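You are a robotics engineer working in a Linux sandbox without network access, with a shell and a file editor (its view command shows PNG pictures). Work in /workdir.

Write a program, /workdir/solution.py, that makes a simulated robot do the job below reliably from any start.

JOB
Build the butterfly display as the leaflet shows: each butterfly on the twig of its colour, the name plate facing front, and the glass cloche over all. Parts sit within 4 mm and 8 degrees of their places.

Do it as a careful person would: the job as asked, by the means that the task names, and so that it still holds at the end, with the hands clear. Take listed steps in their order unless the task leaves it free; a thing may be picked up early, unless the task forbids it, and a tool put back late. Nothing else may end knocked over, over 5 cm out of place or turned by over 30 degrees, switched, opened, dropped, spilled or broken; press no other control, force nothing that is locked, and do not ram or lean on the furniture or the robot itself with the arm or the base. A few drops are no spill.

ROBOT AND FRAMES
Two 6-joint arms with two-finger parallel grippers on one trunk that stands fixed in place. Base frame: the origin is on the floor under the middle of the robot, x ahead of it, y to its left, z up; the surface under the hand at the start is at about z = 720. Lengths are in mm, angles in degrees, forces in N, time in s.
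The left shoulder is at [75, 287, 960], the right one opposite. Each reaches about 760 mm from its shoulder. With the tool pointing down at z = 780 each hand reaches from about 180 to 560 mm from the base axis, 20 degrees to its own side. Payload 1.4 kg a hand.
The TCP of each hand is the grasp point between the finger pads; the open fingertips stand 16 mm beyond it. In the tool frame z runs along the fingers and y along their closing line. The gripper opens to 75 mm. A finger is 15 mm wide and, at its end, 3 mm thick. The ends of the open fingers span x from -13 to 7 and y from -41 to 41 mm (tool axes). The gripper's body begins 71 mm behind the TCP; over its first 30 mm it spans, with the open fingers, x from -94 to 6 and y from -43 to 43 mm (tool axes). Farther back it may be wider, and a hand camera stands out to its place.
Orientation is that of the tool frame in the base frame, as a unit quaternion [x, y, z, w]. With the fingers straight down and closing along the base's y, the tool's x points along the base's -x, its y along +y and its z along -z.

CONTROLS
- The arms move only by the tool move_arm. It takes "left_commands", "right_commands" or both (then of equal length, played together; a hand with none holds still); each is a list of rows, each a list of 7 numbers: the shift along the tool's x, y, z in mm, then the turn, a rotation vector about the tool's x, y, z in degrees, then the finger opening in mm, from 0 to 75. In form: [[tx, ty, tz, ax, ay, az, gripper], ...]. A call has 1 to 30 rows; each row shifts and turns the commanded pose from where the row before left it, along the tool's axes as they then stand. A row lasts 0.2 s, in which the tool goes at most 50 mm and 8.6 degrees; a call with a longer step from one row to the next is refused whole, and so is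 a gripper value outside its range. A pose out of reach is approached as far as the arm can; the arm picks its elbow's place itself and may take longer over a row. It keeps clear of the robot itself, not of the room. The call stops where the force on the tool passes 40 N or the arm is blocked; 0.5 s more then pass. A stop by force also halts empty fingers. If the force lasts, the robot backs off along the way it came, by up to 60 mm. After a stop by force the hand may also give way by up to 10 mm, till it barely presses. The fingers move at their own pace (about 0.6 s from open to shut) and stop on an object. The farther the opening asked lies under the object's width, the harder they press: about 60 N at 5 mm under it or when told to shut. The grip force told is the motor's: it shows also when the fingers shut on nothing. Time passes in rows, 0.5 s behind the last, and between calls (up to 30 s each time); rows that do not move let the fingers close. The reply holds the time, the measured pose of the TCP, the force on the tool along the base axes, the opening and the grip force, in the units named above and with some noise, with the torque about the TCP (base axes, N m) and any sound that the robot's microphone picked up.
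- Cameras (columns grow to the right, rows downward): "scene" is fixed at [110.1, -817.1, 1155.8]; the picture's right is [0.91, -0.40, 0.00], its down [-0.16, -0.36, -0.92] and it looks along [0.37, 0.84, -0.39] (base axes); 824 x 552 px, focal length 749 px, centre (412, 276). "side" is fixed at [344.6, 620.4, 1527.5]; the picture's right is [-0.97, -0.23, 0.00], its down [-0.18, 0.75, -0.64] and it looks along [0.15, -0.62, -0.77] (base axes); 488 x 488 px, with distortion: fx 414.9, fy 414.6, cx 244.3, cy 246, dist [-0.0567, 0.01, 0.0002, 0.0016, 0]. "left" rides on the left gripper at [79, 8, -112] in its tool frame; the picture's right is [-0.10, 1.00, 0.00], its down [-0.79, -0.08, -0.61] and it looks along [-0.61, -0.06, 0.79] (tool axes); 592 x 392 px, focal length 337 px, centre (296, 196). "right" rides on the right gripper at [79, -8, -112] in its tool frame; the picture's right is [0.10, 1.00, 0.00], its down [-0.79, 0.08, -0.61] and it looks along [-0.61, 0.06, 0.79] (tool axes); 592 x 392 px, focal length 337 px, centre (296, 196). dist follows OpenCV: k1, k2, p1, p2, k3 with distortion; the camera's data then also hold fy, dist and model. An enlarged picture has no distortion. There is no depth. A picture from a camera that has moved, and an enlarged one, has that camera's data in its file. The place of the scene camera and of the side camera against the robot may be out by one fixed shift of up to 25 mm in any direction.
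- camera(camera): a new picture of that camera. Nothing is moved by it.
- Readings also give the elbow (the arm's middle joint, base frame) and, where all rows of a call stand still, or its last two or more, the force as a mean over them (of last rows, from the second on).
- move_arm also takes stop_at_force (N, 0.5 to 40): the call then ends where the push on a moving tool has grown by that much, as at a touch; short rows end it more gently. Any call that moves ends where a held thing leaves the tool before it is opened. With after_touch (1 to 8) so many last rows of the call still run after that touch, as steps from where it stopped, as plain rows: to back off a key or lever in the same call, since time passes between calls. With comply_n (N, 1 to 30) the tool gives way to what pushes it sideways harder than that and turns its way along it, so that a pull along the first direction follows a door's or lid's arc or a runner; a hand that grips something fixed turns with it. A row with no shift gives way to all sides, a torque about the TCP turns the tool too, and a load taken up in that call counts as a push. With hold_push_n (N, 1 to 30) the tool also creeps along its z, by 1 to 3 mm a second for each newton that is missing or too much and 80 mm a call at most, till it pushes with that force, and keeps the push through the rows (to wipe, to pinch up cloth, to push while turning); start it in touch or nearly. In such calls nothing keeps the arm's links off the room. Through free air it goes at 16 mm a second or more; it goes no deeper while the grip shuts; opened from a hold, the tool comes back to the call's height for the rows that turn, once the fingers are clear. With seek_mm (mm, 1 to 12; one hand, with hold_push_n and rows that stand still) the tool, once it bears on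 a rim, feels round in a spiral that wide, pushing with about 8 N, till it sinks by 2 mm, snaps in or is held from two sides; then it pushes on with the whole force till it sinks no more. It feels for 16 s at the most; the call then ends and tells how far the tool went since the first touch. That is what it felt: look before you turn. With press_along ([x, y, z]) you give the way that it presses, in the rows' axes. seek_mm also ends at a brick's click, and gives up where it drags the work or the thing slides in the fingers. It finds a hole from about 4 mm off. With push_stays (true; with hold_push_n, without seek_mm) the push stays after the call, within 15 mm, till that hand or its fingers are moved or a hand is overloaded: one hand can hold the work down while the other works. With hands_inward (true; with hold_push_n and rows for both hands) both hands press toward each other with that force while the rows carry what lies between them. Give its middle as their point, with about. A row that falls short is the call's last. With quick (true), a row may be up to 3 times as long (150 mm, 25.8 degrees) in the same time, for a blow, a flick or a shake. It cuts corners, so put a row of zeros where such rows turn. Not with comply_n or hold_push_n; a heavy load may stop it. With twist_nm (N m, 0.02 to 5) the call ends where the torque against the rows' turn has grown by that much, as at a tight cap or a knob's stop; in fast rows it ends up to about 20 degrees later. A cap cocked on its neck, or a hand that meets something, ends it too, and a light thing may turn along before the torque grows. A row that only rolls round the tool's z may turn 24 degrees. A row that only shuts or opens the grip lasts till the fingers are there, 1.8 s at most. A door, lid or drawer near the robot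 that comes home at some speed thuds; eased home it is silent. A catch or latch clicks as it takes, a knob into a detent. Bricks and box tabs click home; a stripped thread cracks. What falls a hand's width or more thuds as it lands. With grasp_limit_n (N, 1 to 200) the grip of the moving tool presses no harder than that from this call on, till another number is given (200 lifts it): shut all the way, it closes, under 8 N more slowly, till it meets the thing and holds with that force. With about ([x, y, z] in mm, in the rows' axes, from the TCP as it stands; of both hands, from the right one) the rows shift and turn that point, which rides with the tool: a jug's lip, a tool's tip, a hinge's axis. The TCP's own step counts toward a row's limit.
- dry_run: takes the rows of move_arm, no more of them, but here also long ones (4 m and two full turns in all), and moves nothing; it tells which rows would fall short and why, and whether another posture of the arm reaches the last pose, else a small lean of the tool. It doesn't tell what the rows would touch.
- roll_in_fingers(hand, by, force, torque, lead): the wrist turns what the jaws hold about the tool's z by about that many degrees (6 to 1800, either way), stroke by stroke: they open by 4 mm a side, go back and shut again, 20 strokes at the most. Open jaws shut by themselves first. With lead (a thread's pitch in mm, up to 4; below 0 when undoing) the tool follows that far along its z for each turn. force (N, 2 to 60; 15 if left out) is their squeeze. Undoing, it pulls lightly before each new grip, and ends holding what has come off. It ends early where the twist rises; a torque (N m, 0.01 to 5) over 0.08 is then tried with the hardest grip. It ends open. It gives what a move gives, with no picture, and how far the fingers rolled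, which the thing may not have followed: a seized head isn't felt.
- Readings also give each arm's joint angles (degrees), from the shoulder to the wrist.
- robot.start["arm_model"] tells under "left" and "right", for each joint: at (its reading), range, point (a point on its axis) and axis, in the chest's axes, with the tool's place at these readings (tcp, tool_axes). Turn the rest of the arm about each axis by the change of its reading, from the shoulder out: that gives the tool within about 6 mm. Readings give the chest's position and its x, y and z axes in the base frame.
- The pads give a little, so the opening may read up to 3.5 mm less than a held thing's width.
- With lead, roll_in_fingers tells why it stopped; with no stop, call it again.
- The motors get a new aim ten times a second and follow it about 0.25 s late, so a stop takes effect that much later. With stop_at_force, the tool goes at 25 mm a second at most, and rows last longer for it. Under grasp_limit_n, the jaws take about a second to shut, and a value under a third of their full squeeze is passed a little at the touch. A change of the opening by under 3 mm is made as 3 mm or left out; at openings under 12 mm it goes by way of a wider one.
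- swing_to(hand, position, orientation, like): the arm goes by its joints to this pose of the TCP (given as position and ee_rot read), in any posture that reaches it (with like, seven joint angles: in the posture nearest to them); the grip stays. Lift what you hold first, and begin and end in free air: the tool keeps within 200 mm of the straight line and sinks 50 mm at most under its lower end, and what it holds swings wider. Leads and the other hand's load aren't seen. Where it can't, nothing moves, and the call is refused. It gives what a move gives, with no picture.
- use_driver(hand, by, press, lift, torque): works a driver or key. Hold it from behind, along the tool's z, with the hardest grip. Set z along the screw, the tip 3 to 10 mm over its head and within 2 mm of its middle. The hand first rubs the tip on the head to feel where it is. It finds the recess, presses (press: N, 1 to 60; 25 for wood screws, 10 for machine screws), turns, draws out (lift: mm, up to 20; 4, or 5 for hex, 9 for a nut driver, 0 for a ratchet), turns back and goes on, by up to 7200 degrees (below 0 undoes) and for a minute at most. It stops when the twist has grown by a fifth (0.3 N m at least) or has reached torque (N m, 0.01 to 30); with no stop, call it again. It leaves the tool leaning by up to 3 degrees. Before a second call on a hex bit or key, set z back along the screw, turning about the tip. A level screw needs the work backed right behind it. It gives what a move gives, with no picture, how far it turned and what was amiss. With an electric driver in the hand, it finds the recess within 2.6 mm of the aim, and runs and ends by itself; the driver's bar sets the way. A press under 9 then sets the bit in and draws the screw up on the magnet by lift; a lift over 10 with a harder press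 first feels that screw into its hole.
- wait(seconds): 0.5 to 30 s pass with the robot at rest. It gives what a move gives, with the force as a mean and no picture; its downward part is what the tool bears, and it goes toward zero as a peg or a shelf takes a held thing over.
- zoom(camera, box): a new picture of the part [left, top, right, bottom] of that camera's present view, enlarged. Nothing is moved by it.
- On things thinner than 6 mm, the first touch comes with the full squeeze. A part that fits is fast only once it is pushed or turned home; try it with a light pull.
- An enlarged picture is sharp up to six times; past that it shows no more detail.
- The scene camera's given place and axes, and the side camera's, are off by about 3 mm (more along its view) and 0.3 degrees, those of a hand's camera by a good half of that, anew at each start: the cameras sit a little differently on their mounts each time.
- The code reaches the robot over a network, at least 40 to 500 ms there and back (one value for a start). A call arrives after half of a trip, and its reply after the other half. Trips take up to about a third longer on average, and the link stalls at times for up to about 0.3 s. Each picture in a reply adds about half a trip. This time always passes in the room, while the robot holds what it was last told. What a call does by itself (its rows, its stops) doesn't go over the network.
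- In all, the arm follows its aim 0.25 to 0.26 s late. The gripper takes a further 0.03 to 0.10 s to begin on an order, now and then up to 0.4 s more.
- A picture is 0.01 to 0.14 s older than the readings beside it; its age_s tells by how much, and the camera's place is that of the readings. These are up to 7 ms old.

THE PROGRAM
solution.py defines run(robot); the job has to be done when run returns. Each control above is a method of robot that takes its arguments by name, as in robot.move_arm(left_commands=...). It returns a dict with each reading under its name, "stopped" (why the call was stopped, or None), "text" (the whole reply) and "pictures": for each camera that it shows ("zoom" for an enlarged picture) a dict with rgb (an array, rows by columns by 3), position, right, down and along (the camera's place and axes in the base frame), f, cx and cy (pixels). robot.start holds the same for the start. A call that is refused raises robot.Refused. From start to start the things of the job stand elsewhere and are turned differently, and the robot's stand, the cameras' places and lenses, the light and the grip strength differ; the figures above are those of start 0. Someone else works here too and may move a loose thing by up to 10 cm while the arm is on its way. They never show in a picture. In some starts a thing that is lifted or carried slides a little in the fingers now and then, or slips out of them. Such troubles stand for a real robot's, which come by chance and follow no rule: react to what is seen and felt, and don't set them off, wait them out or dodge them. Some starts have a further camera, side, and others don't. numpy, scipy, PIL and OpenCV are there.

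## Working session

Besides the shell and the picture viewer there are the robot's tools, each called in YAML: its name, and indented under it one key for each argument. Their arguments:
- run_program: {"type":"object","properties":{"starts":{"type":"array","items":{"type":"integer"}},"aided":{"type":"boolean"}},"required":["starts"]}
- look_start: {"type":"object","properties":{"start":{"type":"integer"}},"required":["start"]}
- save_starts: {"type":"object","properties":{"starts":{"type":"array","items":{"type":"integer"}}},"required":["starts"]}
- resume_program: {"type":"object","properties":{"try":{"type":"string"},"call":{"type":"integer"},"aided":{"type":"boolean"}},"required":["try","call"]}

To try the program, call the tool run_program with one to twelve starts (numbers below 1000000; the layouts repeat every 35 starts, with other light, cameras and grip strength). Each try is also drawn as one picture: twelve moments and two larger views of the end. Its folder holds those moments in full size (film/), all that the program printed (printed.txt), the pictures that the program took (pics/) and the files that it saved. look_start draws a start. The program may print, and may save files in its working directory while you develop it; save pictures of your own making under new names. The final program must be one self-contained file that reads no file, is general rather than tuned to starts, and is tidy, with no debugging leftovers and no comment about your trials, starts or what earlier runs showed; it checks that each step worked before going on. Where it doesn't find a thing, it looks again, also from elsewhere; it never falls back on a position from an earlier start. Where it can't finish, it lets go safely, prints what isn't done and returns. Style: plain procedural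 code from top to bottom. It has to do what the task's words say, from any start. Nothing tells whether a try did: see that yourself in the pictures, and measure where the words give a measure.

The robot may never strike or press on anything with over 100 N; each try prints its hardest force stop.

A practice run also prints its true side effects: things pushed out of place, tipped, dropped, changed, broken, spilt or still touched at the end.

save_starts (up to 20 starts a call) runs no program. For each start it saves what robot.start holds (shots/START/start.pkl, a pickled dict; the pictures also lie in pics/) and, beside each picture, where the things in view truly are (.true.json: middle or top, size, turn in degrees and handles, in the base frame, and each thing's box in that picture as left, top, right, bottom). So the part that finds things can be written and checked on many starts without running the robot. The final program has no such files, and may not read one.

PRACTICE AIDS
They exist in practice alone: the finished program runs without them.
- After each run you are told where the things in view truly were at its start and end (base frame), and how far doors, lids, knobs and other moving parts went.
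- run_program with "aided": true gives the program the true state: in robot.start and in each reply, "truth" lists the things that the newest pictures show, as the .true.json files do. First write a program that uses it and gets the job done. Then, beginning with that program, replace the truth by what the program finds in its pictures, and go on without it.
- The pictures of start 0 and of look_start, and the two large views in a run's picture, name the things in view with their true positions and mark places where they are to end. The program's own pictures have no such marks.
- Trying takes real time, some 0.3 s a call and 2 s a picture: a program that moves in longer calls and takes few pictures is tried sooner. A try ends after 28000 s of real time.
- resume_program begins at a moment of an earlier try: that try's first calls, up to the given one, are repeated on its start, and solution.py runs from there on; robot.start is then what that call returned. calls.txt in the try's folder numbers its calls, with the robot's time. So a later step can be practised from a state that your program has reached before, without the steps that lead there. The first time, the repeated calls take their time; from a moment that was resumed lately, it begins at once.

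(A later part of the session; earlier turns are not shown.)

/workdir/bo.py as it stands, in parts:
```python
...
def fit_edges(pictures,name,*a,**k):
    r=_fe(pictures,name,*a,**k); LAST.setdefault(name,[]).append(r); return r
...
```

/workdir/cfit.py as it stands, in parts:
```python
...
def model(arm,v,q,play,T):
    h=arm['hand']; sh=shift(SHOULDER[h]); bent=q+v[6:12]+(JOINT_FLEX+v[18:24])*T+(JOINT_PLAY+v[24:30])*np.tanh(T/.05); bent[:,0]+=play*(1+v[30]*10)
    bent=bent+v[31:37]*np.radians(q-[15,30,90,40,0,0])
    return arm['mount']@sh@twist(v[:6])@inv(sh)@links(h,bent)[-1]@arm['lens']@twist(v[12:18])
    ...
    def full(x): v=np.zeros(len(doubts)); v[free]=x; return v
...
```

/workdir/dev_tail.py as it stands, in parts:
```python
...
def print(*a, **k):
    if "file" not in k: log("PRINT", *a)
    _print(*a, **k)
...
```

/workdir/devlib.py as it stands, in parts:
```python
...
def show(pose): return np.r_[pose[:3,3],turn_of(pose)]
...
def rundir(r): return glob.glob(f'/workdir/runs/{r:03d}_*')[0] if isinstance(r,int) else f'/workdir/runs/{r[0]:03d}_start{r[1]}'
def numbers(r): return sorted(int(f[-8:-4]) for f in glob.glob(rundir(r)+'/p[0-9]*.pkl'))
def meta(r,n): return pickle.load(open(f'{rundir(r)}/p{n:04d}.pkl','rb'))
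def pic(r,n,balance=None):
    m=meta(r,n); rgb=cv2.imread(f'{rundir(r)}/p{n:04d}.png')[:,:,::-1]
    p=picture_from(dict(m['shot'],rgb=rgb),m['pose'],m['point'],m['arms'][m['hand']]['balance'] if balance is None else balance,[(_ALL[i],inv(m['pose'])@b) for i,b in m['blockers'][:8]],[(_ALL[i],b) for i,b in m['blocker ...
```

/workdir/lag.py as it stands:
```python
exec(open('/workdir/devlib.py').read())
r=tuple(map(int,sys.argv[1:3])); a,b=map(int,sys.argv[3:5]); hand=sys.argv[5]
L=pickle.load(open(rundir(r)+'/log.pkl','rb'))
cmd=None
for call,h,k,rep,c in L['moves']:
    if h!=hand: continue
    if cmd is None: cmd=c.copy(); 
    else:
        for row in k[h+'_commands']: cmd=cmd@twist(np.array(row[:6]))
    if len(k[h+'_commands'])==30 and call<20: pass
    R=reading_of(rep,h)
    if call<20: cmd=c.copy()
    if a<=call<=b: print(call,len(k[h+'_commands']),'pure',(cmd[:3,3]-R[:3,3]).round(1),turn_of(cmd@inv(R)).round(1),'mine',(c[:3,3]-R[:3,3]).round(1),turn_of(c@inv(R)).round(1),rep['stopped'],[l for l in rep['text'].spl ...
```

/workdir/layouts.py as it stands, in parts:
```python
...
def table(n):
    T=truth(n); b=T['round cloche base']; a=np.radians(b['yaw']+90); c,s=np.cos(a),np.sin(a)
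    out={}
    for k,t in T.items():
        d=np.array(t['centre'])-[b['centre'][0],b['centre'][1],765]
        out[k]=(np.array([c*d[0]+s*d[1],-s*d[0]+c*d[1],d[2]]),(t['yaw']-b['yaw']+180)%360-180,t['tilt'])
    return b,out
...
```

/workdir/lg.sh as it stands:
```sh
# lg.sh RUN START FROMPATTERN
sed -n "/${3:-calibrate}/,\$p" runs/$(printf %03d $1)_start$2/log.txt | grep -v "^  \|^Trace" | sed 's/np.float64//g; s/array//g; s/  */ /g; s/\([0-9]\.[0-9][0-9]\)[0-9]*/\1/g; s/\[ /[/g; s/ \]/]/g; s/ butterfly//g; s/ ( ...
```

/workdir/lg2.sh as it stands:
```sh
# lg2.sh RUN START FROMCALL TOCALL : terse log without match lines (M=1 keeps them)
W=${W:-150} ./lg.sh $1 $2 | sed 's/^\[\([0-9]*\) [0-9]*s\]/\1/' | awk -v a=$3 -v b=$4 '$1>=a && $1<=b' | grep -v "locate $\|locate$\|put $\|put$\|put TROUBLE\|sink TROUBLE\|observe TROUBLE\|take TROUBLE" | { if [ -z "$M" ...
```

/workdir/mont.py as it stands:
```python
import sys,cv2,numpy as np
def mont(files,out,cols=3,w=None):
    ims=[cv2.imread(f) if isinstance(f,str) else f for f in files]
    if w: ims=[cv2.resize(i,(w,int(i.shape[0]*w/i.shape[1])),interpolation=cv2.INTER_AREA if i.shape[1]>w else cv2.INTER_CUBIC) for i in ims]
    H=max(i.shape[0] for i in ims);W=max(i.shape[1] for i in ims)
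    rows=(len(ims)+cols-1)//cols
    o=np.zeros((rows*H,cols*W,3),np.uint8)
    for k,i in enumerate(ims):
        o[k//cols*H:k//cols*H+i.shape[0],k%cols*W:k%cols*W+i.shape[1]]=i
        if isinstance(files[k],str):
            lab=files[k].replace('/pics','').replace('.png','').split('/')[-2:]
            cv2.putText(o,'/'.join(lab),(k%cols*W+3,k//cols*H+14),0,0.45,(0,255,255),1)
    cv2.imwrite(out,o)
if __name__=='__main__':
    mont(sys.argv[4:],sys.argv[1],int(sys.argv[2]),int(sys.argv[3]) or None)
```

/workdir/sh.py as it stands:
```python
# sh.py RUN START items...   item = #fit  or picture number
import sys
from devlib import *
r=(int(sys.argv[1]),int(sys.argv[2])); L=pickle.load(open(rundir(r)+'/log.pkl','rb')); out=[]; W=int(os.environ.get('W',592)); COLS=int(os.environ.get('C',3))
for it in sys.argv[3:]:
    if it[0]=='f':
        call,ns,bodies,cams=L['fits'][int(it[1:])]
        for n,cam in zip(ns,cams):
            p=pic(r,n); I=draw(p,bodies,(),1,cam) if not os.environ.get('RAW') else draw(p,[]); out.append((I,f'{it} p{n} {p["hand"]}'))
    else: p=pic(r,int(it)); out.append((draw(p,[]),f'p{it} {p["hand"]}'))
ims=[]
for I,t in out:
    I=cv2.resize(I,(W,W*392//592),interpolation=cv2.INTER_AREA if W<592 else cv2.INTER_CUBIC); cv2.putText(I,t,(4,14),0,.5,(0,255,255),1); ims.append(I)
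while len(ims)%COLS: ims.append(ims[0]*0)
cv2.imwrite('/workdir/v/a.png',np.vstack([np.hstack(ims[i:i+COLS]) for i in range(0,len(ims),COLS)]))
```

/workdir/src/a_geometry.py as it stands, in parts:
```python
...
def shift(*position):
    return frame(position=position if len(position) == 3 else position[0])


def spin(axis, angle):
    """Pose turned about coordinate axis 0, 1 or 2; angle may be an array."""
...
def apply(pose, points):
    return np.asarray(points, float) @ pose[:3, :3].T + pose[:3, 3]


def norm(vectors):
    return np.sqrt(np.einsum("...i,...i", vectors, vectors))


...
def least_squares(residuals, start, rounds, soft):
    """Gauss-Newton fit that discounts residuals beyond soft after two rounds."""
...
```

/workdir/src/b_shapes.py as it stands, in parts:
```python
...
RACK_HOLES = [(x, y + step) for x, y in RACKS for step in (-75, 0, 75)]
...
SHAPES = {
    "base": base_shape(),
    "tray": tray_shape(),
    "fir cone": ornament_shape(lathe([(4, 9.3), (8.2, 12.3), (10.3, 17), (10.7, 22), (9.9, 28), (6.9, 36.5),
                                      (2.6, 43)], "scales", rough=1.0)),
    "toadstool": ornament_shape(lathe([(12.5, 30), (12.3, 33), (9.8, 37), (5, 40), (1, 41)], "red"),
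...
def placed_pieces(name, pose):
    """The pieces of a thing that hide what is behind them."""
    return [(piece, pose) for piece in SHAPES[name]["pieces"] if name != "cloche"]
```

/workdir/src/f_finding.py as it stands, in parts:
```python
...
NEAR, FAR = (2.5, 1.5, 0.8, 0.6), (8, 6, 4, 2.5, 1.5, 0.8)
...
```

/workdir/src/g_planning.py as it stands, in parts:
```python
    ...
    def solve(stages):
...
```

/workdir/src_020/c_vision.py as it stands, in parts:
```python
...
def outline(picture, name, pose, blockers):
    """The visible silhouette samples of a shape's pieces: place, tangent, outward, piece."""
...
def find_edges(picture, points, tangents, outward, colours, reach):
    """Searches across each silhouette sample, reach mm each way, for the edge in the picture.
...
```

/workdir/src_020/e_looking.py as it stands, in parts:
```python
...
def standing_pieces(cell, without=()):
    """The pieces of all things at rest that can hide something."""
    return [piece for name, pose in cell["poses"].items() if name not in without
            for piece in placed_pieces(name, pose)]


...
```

View /workdir/v/a.png

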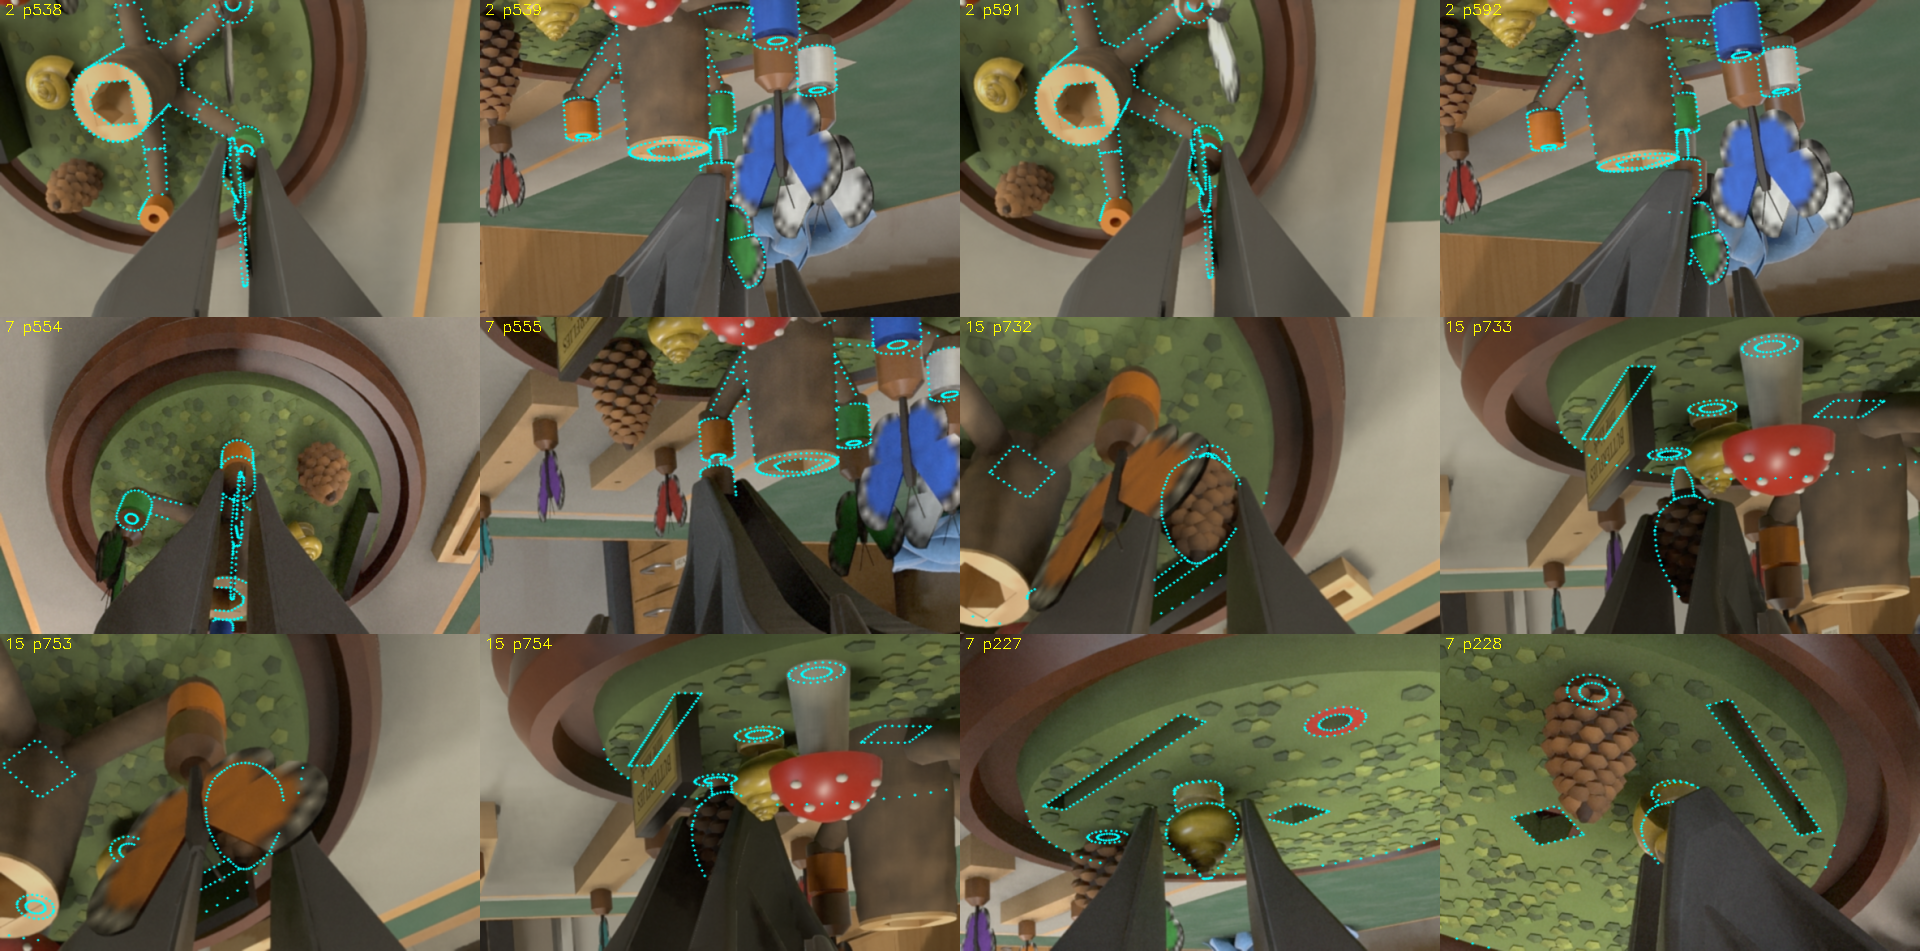

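```bash
cd /workdir && cat dry.py; cat layouts.py | head -30
```

```text
# offline flow test: kinematic fake robot, stubbed vision.  dry.py cellfile...
exec(open("/workdir/devlib.py").read())
import traceback
G=globals()
class Fake:
    class Refused(Exception): pass
    def __init__(s,cell): s.cell=cell; s.cmd={h:a['command'].copy() for h,a in cell['arms'].items()}; s.w={h:75. for h in HANDS}; s.calls=0; s.rows=0; s.pics=0; s.worst=[]
    def move_arm(s,left_commands=None,right_commands=None,**k):
        h='left' if left_commands else 'right'; rows=left_commands or right_commands; s.calls+=1; s.rows+=len(rows); arm=s.cell['arms'][h]
        assert len(rows)<=30
        for r in rows:
            assert norm(np.array(r[:3]))<=50 and norm(np.array(r[3:6]))<=8.6 and 0<=r[6]<=75,r
            s.cmd[h]=s.cmd[h]@twist(np.array(r[:6])); s.w[h]=r[6] if r[6]>0 else arm['gripped']-(0 if arm['holds'] else 1)
        j=joints_for(h,s.cmd[h]); assert joint_room(j)>-4,j
        out=dict(stopped=None)
        for x in HANDS: out.update({x+'_position':s.cmd[x][:3,3],x+'_ee_rot':Rotation.from_matrix(s.cmd[x][:3,:3]).as_quat(),x+'_width':s.w[x]})
        return out
def photograph(cell,arm,point,radius):
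    cell['robot'].pics+=1
    return dict(pose=tool_of(arm)@arm['camera'],other_arm=[])
def match(cell,pictures,name,pose,doubt,slack=None): return pose,0.8
def registered(cell,pictures,host,blockers=()): return pictures
def follow_base(cell,pictures): pass
def guesses(cell,pictures,name): return []
def desc(T):
    y=heading(T[:,1])-90; d=spin(2,-y)@T
    return '%s y%.0f p%.0f'%((T@[0,0,12,1])[:3].round().astype(int),wrap(y),np.degrees(np.arctan2(d[0,2],-d[2,2])))
_plan=plan
def plan(cell,name,regrip=False):
    t=time.time(); m=_plan(cell,name,regrip)
    OUT.append('%s %.0f%s %s'%(name[:4],m['merit']+20,m['hand'][0],desc(m['tool']).split('] ')[1])+('' if m['final'] else ' ->STOP%s t%.0f'%(middle_of(name,m['end']).round(),tilt_of(m['end'])))+(' %.0fs'%(time.time()-t) if time.time()-t>3 else '')); return m
def print(*a): OUT.append('<<'+' '.join(map(str,a))+'>>')
OUT=[]
import builtins
def load(f):
    cell=pickle.load(open(f,'rb')); cell.update(hints={},tries=dict.fromkeys(SEATS,0)); cell.setdefault('done',[])
    for a in cell['arms'].values(): a.setdefault('gripped',0); a.setdefault('command',links(a['hand'],a['joints'])[-1]); a.setdefault('drift',np.zeros(3))
    cell['robot']=Fake(cell); return cell
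def go(cell,steps=STEPS):
    due=[]; t=time.time(); OUT.clear()
    try:
        for step in steps:
            due+=step; complete(cell,due)
            if len(step)>1: review(cell)
        for a in cell['arms'].values(): stand_back(cell,a)
    except Trouble as e: print('STOP',e)
    except Exception: print(traceback.format_exc()[-700:])
    r=cell['robot']; return '%.0fs calls %d rows %d pics %d: '%(time.time()-t,r.calls,r.rows,r.pics)+' | '.join(OUT)
if __name__=='__main__':
    for f in sys.argv[1:]:
        if '/' in f and not f.endswith('pkl'): r,s=map(int,f.split('/')); f=sorted(glob.glob(rundir((r,s))+'/cp*.pkl'))[0]
        elif not f.endswith('pkl'): f=f'v/cell{f}.pkl'
        builtins.print(f[-24:],go(load(f)),flush=True)
import json,glob,numpy as np
def truth(n):
    out={}
    for f in sorted(glob.glob(f'/workdir/shots/{n}/pics/*.true.json')):
        d=json.load(open(f))
        for t in (d if isinstance(d,list) else d.get('things',d)): out[t['name']]=t
    return out
def table(n):
    T=truth(n); b=T['round cloche base']; a=np.radians(b['yaw']+90); c,s=np.cos(a),np.sin(a)
    out={}
    for k,t in T.items():
        d=np.array(t['centre'])-[b['centre'][0],b['centre'][1],765]
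        out[k]=(np.array([c*d[0]+s*d[1],-s*d[0]+c*d[1],d[2]]),(t['yaw']-b['yaw']+180)%360-180,t['tilt'])
    return b,out
if __name__=='__main__':
    for n in range(25):
        b,o=table(n); s=f"{n:2d} B{b['centre'][0]:.0f},{b['centre'][1]:.0f},{b['yaw']+90:.0f}"
        for k in ('lower branch','upper branch','fir cone','toadstool','snail shell'):
            if k in o: p,y,t=o[k]; s+=f" |{k[0]} {p[0]:.0f},{p[1]:.0f},{p[2]:.0f} y{y:.0f} t{t}"
            else: s+=f" |{k[0]} -"
        ex=[k for k in o if 'cloche' in k and 'base' not in k]
        print(s,[(o[k][0].round()) for k in ex])
```

```bash
cd /workdir && M=1 ./lg2.sh 20 2 155 225 | cut -c1-170 | grep -v "^18[4-9] match\|^19. match\|^20. match"; python3 lag.py 20 2 163 178 left | cut -c1-60; C=4 W=480 python3 sh.py 20 2 $(M=1 ./lg2.sh 20 2 160 169 | grep -o "match #[0-9]*" | sed 's/match #/f/')
```

```text
159 registered #25 [158, 159] base s0.95 yaw 0.0 [-0.9 -0.1 -0.8] [0. 0.1 1.1]
159 match #26 [158, 159] snail [-34.4 -1. -8.1 -4. 3.2 79.4] d[-0.4 -1. -0.1 -4.7 -0.1 -0.5] r0.72 s0.80
159 is_seated snail True [-0.4 -1. -0.1 -4. 3.2 79.4]
159 ===== toadstool
165 match #27 [161, 163, 165] toadstool [-84.7 349.4 -33.1 15.4 74.8 -24.3] d[-0.6 0.5 1.4 0.1 -1.2 0.3] r0.84 s0.84
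165 is_seated toadstool False [-50.7 306.4 -25.1 15.4 74.8 -24.3]
165 plan toadstool merit -58 left [1 0 18] y0 p120 STOP [-123. 109. -32. 26. 73. -34.]
167 match #28 [167] toadstool [-84.4 348.2 -34.5 15.3 72.9 -24.7] d[0.3 -1.2 -1.4 -0.7 -1.7 -0.3] r0.79 s0.79
169 match #29 [169] toadstool [-84.5 347.2 -35.5 14.5 70.4 -24.5] d[-0.1 -1. -1. -1.1 -2.4 0.5] r0.82 s0.79
170 ! left stopped in row 1 (left hand): the force on the tool passed its limit at 40 N (the readings are from after the stop); the commanded p
179 take width 12.0
184 registered #30 [183, 184] tray s0.50 yaw 0.0 [0.9 0.9 0.3] [7.1 23.5 -7.]
184 observe off [-18.1 1. -2.5 4.5 10.7 -0.6] drift [0.4 0.5 1.7]
184 PRINT toadstool: it has turned in the fingers; trying again
185 plan toadstool merit -32 left [2 1 25] y-0 p131 STOP [-122. 110. -26. 34. 82. -35.]
190 registered #32 [189, 190] tray s0.45 yaw 0.0 [2.6 0.1 -0.2] [4.2 3. -3.6]
190 observe off [-9.5 -1.5 4.3 -6.9 -1.3 1.2] drift [1.4 -1. 1.1]
194 registered #34 [193, 194] tray s0.43 yaw 0.0 [1.3 0.4 0.5] [4.3 3.2 -3.2]
194 observe off [-6.9 0.8 -0.3 -1.6 2.3 -3.1] drift [1. 0.4 2.2]
198 registered #36 [197, 198] tray s0.39 yaw 0.0 [0.8 -0.4 0.1] [1.3 2.2 0.8]
198 observe off [-3.3 2.4 -1.6 1.8 -4.7 -2.1] drift [2.4 1.6 1.4]
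201 registered #38 [200, 201] tray s0.47 yaw 0.0 [0.2 -1.1 -0.3] [4.1 1.8 -2.3]
201 observe off [-3.4 -2.6 2.7 -1.5 2.2 -1.1] drift [0.4 -0.5 1.7]
206 registered #40 [205, 206] tray s0.46 yaw 0.0 [1.3 -0.4 -0.7] [4.4 3.3 -2.6]
206 observe off [-4.1 0.5 0.4 1.2 -0.2 0.6] drift [1. -0.3 1.3]
212 ===== toadstool
219 match #42 [215, 217, 219] toadstool [-121.2 113.4 -31.9 32. 70.8 -43.3] d[0.7 3.2 -6.3 -9.3 -6.9 -5.5] r0.81 s0.82
219 is_seated toadstool False [-87.2 70.4 -23.9 32. 70.8 -43.3]
219 plan toadstool merit -12 right [2 0 31] y-180 p-50
225 match #43 [225] toadstool [-121.9 114.2 -32.3 33.2 71.2 -42.7] d[-0.7 0.8 -0.4 1.2 -0.1 -0.3] r0.64 s0.60
164 9 pure [-0.2  1.1 -0.1] [0.  0.  0.1] mine [-0.2  1.1 -0
166 7 pure [-1.2 -0.4 -1.3] [0. 0. 0.] mine [-1.2 -0.4 -1.3]
168 2 pure [-0.3 -0.6 -1.7] [ 0.   0.2 -0.1] mine [-0.3 -0.6
170 1 pure [  5.2  -5.3 -12.6] [-0.9 -1.3  0.3] mine [  5.2 
171 1 pure [  3.9  -6.  -14.2] [-1.1 -1.   0.3] mine [-1.5 -
172 1 pure [  1.6  -5.5 -16.9] [-1.1 -0.2  0.1] mine [-4.   
173 1 pure [ -1.1  -4.8 -18.3] [-1.   0.2  0.3] mine [-6.8  
174 1 pure [ -3.3  -4.  -20. ] [-1.   0.6  0.4] mine [-9.   
175 1 pure [ -5.6  -3.3 -21.8] [-0.4  1.5  0.6] mine [-11.3 
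176 1 pure [ -7.8  -2.1 -23.5] [-0.2  2.2  0.8] mine [-13.5 
177 2 pure [ -6.8  -2.9 -22.9] [-0.3  2.   0.9] mine [-12.5 
178 3 pure [ -4.7  -5.1 -17.9] [-0.9  0.9  0.5] mine [-10.1 
```

View /workdir/v/a.png

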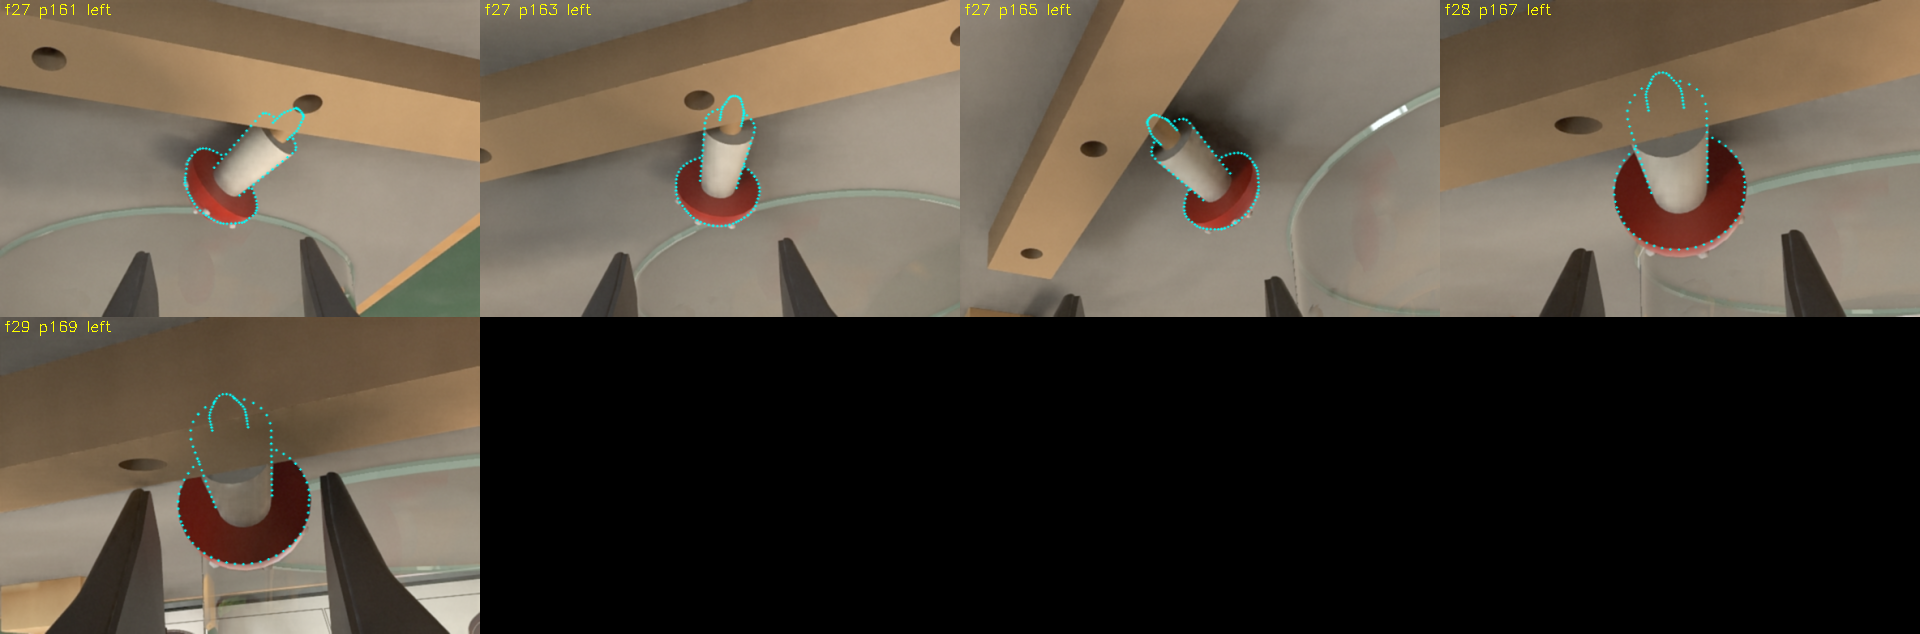

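```bash
cd /workdir && cat > t.py <<'EOF'
exec(open('/workdir/devlib.py').read())
from layouts import table
def tray_truth(n):
    b,o=table(n); P=np.array([v[0][:2] for k,v in o.items() if 'butterfly' in k]); H=np.array(RACK_HOLES); H=H[norm(P[:,None]-H).argmin(1)]
    f=least_squares(lambda v:(apply(shift(v[0],v[1],0)@spin(2,v[2]),np.c_[H,0*H[:,0]])[:,:2]-P).ravel(),np.zeros(3),3,5); return f
if __name__=='__main__':
  print(' '.join(str(tray_truth(n).round(1)) for n in range(25)))
  for r in [(20,0),(20,2),(20,7),(20,15),(20,18),(17,9)]:
    first=int(sorted(glob.glob(rundir(r)+'/cp*.pkl'))[0][-8:-4]); ns=[n for n in numbers(r) if n<=first][-14:]
    P=[pic(r,n) for n in ns]; t=time.time()
    f=fit_edges(P,'tray',np.eye(4),(4,4,0.1,0.01,0.01,2),placed_pieces('base',np.eye(4)),(12,12)+FAR)
    print(r,tray_truth(r[1]),show(f['pose']),'%.2f %.1fs'%(f['support'],time.time()-t))
EOF
python3 t.py
```

```text
[-2.1  1.6  0. ] [-1.6  1.5  0. ] [-0.7  1.4  0.6] [-1.5  1.3  0.3] [-2.   1.3  0.1] [-1.5  1.3  0.3] [-1.5  1.3  0.3] [-1.1  1.5  0.5] [-1.6  1.5  0. ] [-2.5  1.3  0.3] [-1.5  1.3  0.3] [-0.9  1.5  0.1] [-1.5  1.3  0.3] [-2.1  1.   0.2] [-1.5  1.3  0.3] [-1.5  1.3  0.3] [-1.5  1.3  0.3] [-1.5  1.3  0.3] [-0.9  1.5 -0. ] [-1.4  1.1 -0.2] [-1.5  1.3  0.3] [-1.5  0.9  0.4] [-1.5  1.3  0.3] [-1.3  1.3  0.2] [-1.5  1.3  0.3]
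(20, 0) [-2.07  1.6   0.02] [-3.48  0.88  0.22  0.01 -0.01  0.02] 0.49 0.6s
(20, 2) [-0.74  1.41  0.65] [-3.61  1.35  0.19 -0.   -0.02  0.04] 0.50 0.6s
(20, 7) [-1.06  1.47  0.5 ] [-3.28  1.27  0.4   0.01 -0.03 -0.16] 0.50 0.6s
(20, 15) [-1.46  1.27  0.26] [-2.62  2.04  0.21 -0.01 -0.02 -0.13] 0.49 0.6s
(20, 18) [-0.93  1.48 -0.05] [-2.34  1.49  0.21 -0.01 -0.01 -0.02] 0.49 0.6s
(17, 9) [-2.45  1.25  0.26] [-2.12  3.28  0.49  0.02 -0.02 -0.17] 0.53 0.5s
```

```bash
cd /workdir && cat > t2.py <<'EOF'
exec(open('/workdir/devlib.py').read())
import collections
R=collections.defaultdict(list); model=SHAPES['tray']
for r in [(20,0),(20,2),(20,7),(20,15),(20,18),(17,9)]:
    ns=[n for n in numbers(r) if 45<n<860]; k=0
    for n in ns:
        m=meta(r,n)
        if norm(m['point'][:2])<100 or m['radius']<50: continue
        p=pic(r,n); bl=standing_pieces(m,['tray']); k+=1
        X,T,O,own=outline(p,'tray',np.eye(4),bl)
        if len(X)<4: continue
        pl,s=find_edges(p,X,T,O,model['colours'][own],np.full(len(X),float(sys.argv[1])))
        for o in set(own):
            q=(own==o)&(s>.2); R[o].append(np.c_[X[q],pl[q],np.sum(pl[q]*(X[q]-p['pose'][:3,3]),1),s[q]])
for o in sorted(R):
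    D=np.concatenate(R[o]); c=model['pieces'][o]['corners']; lo,hi=c.min(0),c.max(0); mid=(lo+hi)/2; u=(D[:,:3]-lo)/(hi-lo)
    A=np.c_[D[:,3:6]*(1-u),D[:,3:6]*u]; w=D[:,7]; pr=np.ones(6)*3
    if model['colours'][o]=='hole': pr[[2,5]]=1e4
    for i in range(12):
        x=-np.linalg.solve(A.T*w@A+np.diag(pr),A.T@(w*D[:,6])); res=D[:,6]+A@x; w=D[:,7]/(1+(res/.8)**2)
    print(o,model['colours'][o],len(D),'lo',(lo+x[:3]).round(1),'hi',(hi+x[3:]).round(1),'mid',(mid+(x[:3]+x[3:])/2)[:2].round(1),'mad %.2f'%np.median(abs(res)))
EOF
python3 t2.py 5
```

```text
0 wood 12225 lo [  44.2 -309.8  -36.9] hi [  65.9 -120.3  -21.2] mid [  55.1 -215. ] mad 0.45
1 wood 14297 lo [ -31.5 -354.7  -36.1] hi [  -9.4 -165.3  -20.8] mid [ -20.4 -260. ] mad 0.49
2 wood 10709 lo [-106.1 -399.9  -36.2] hi [ -84.3 -210.3  -20.2] mid [ -95.2 -305.1] mad 0.58
3 wood 5244 lo [-105.3  170.2  -36.4] hi [-65.4 210.1 -19.5] mid [-85.3 190.2] mad 0.83
4 wood 4801 lo [ 55.5 159.9 -36.7] hi [ 95.1 200.  -19.1] mid [ 75.3 180. ] mad 0.48
5 wood 3028 lo [-150.9  -36.   -36.6] hi [-129.4   35.7  -24.4] mid [-140.1   -0.2] mad 0.54
6 wood 5057 lo [-110.6  269.3  -36.6] hi [-88.7 418.1 -21.9] mid [-99.6 343.7] mad 0.92
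7 wood 19812 lo [-170.1 -436.5  -36.7] hi [-162.2  443.   -35.6] mid [-166.1    3.2] mad 0.68
8 wood 18765 lo [ 131.  -437.3  -33.2] hi [148.2 444.2 -36.4] mid [139.6   3.5] mad 0.63
9 wood 3559 lo [-169.4 -446.1  -34.6] hi [ 138.1 -434.   -35.7] mid [ -15.6 -440. ] mad 0.66
10 wood 4619 lo [-169.3  439.1  -36.3] hi [137.2 446.7 -34. ] mid [-16.1 442.9] mad 1.14
11 hole 1712 lo [  50.8 -293.7  -20. ] hi [  56.1 -285.8  -20. ] mid [  53.5 -289.8] mad 1.11
12 hole 865 lo [  50.4 -220.3  -20. ] hi [  61.2 -210.1  -20. ] mid [  55.8 -215.2] mad 0.72
13 hole 1299 lo [  50.5 -145.   -20. ] hi [  60.4 -135.5  -20. ] mid [  55.5 -140.2] mad 0.99
14 hole 748 lo [ -24.2 -340.2  -20. ] hi [ -14.9 -330.6  -20. ] mid [ -19.5 -335.4] mad 0.74
15 hole 2521 lo [ -23.6 -262.5  -20. ] hi [ -18.7 -257.6  -20. ] mid [ -21.1 -260.1] mad 1.04
16 hole 1144 lo [ -24.4 -190.5  -20. ] hi [ -14.9 -180.1  -20. ] mid [ -19.7 -185.3] mad 0.74
17 hole 768 lo [ -99.3 -385.   -20. ] hi [ -90.6 -375.5  -20. ] mid [ -94.9 -380.2] mad 0.91
18 hole 2038 lo [ -98.4 -307.2  -20. ] hi [ -93.  -302.2  -20. ] mid [ -95.7 -304.7] mad 1.12
19 hole 1035 lo [ -99.5 -235.   -20. ] hi [ -90.8 -225.1  -20. ] mid [ -95.1 -230.1] mad 0.88
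20 hole 2714 lo [-144.6  -29.   -23. ] hi [-138.4   29.2  -23. ] mid [-141.5    0.1] mad 0.95
21 hole 2265 lo [-92.2 182.3 -20. ] hi [-77.3 197.1 -20. ] mid [-84.8 189.7] mad 1.51
22 hole 2367 lo [ 68.5 172.4 -20. ] hi [ 83.1 187.  -20. ] mid [ 75.8 179.7] mad 0.65
```

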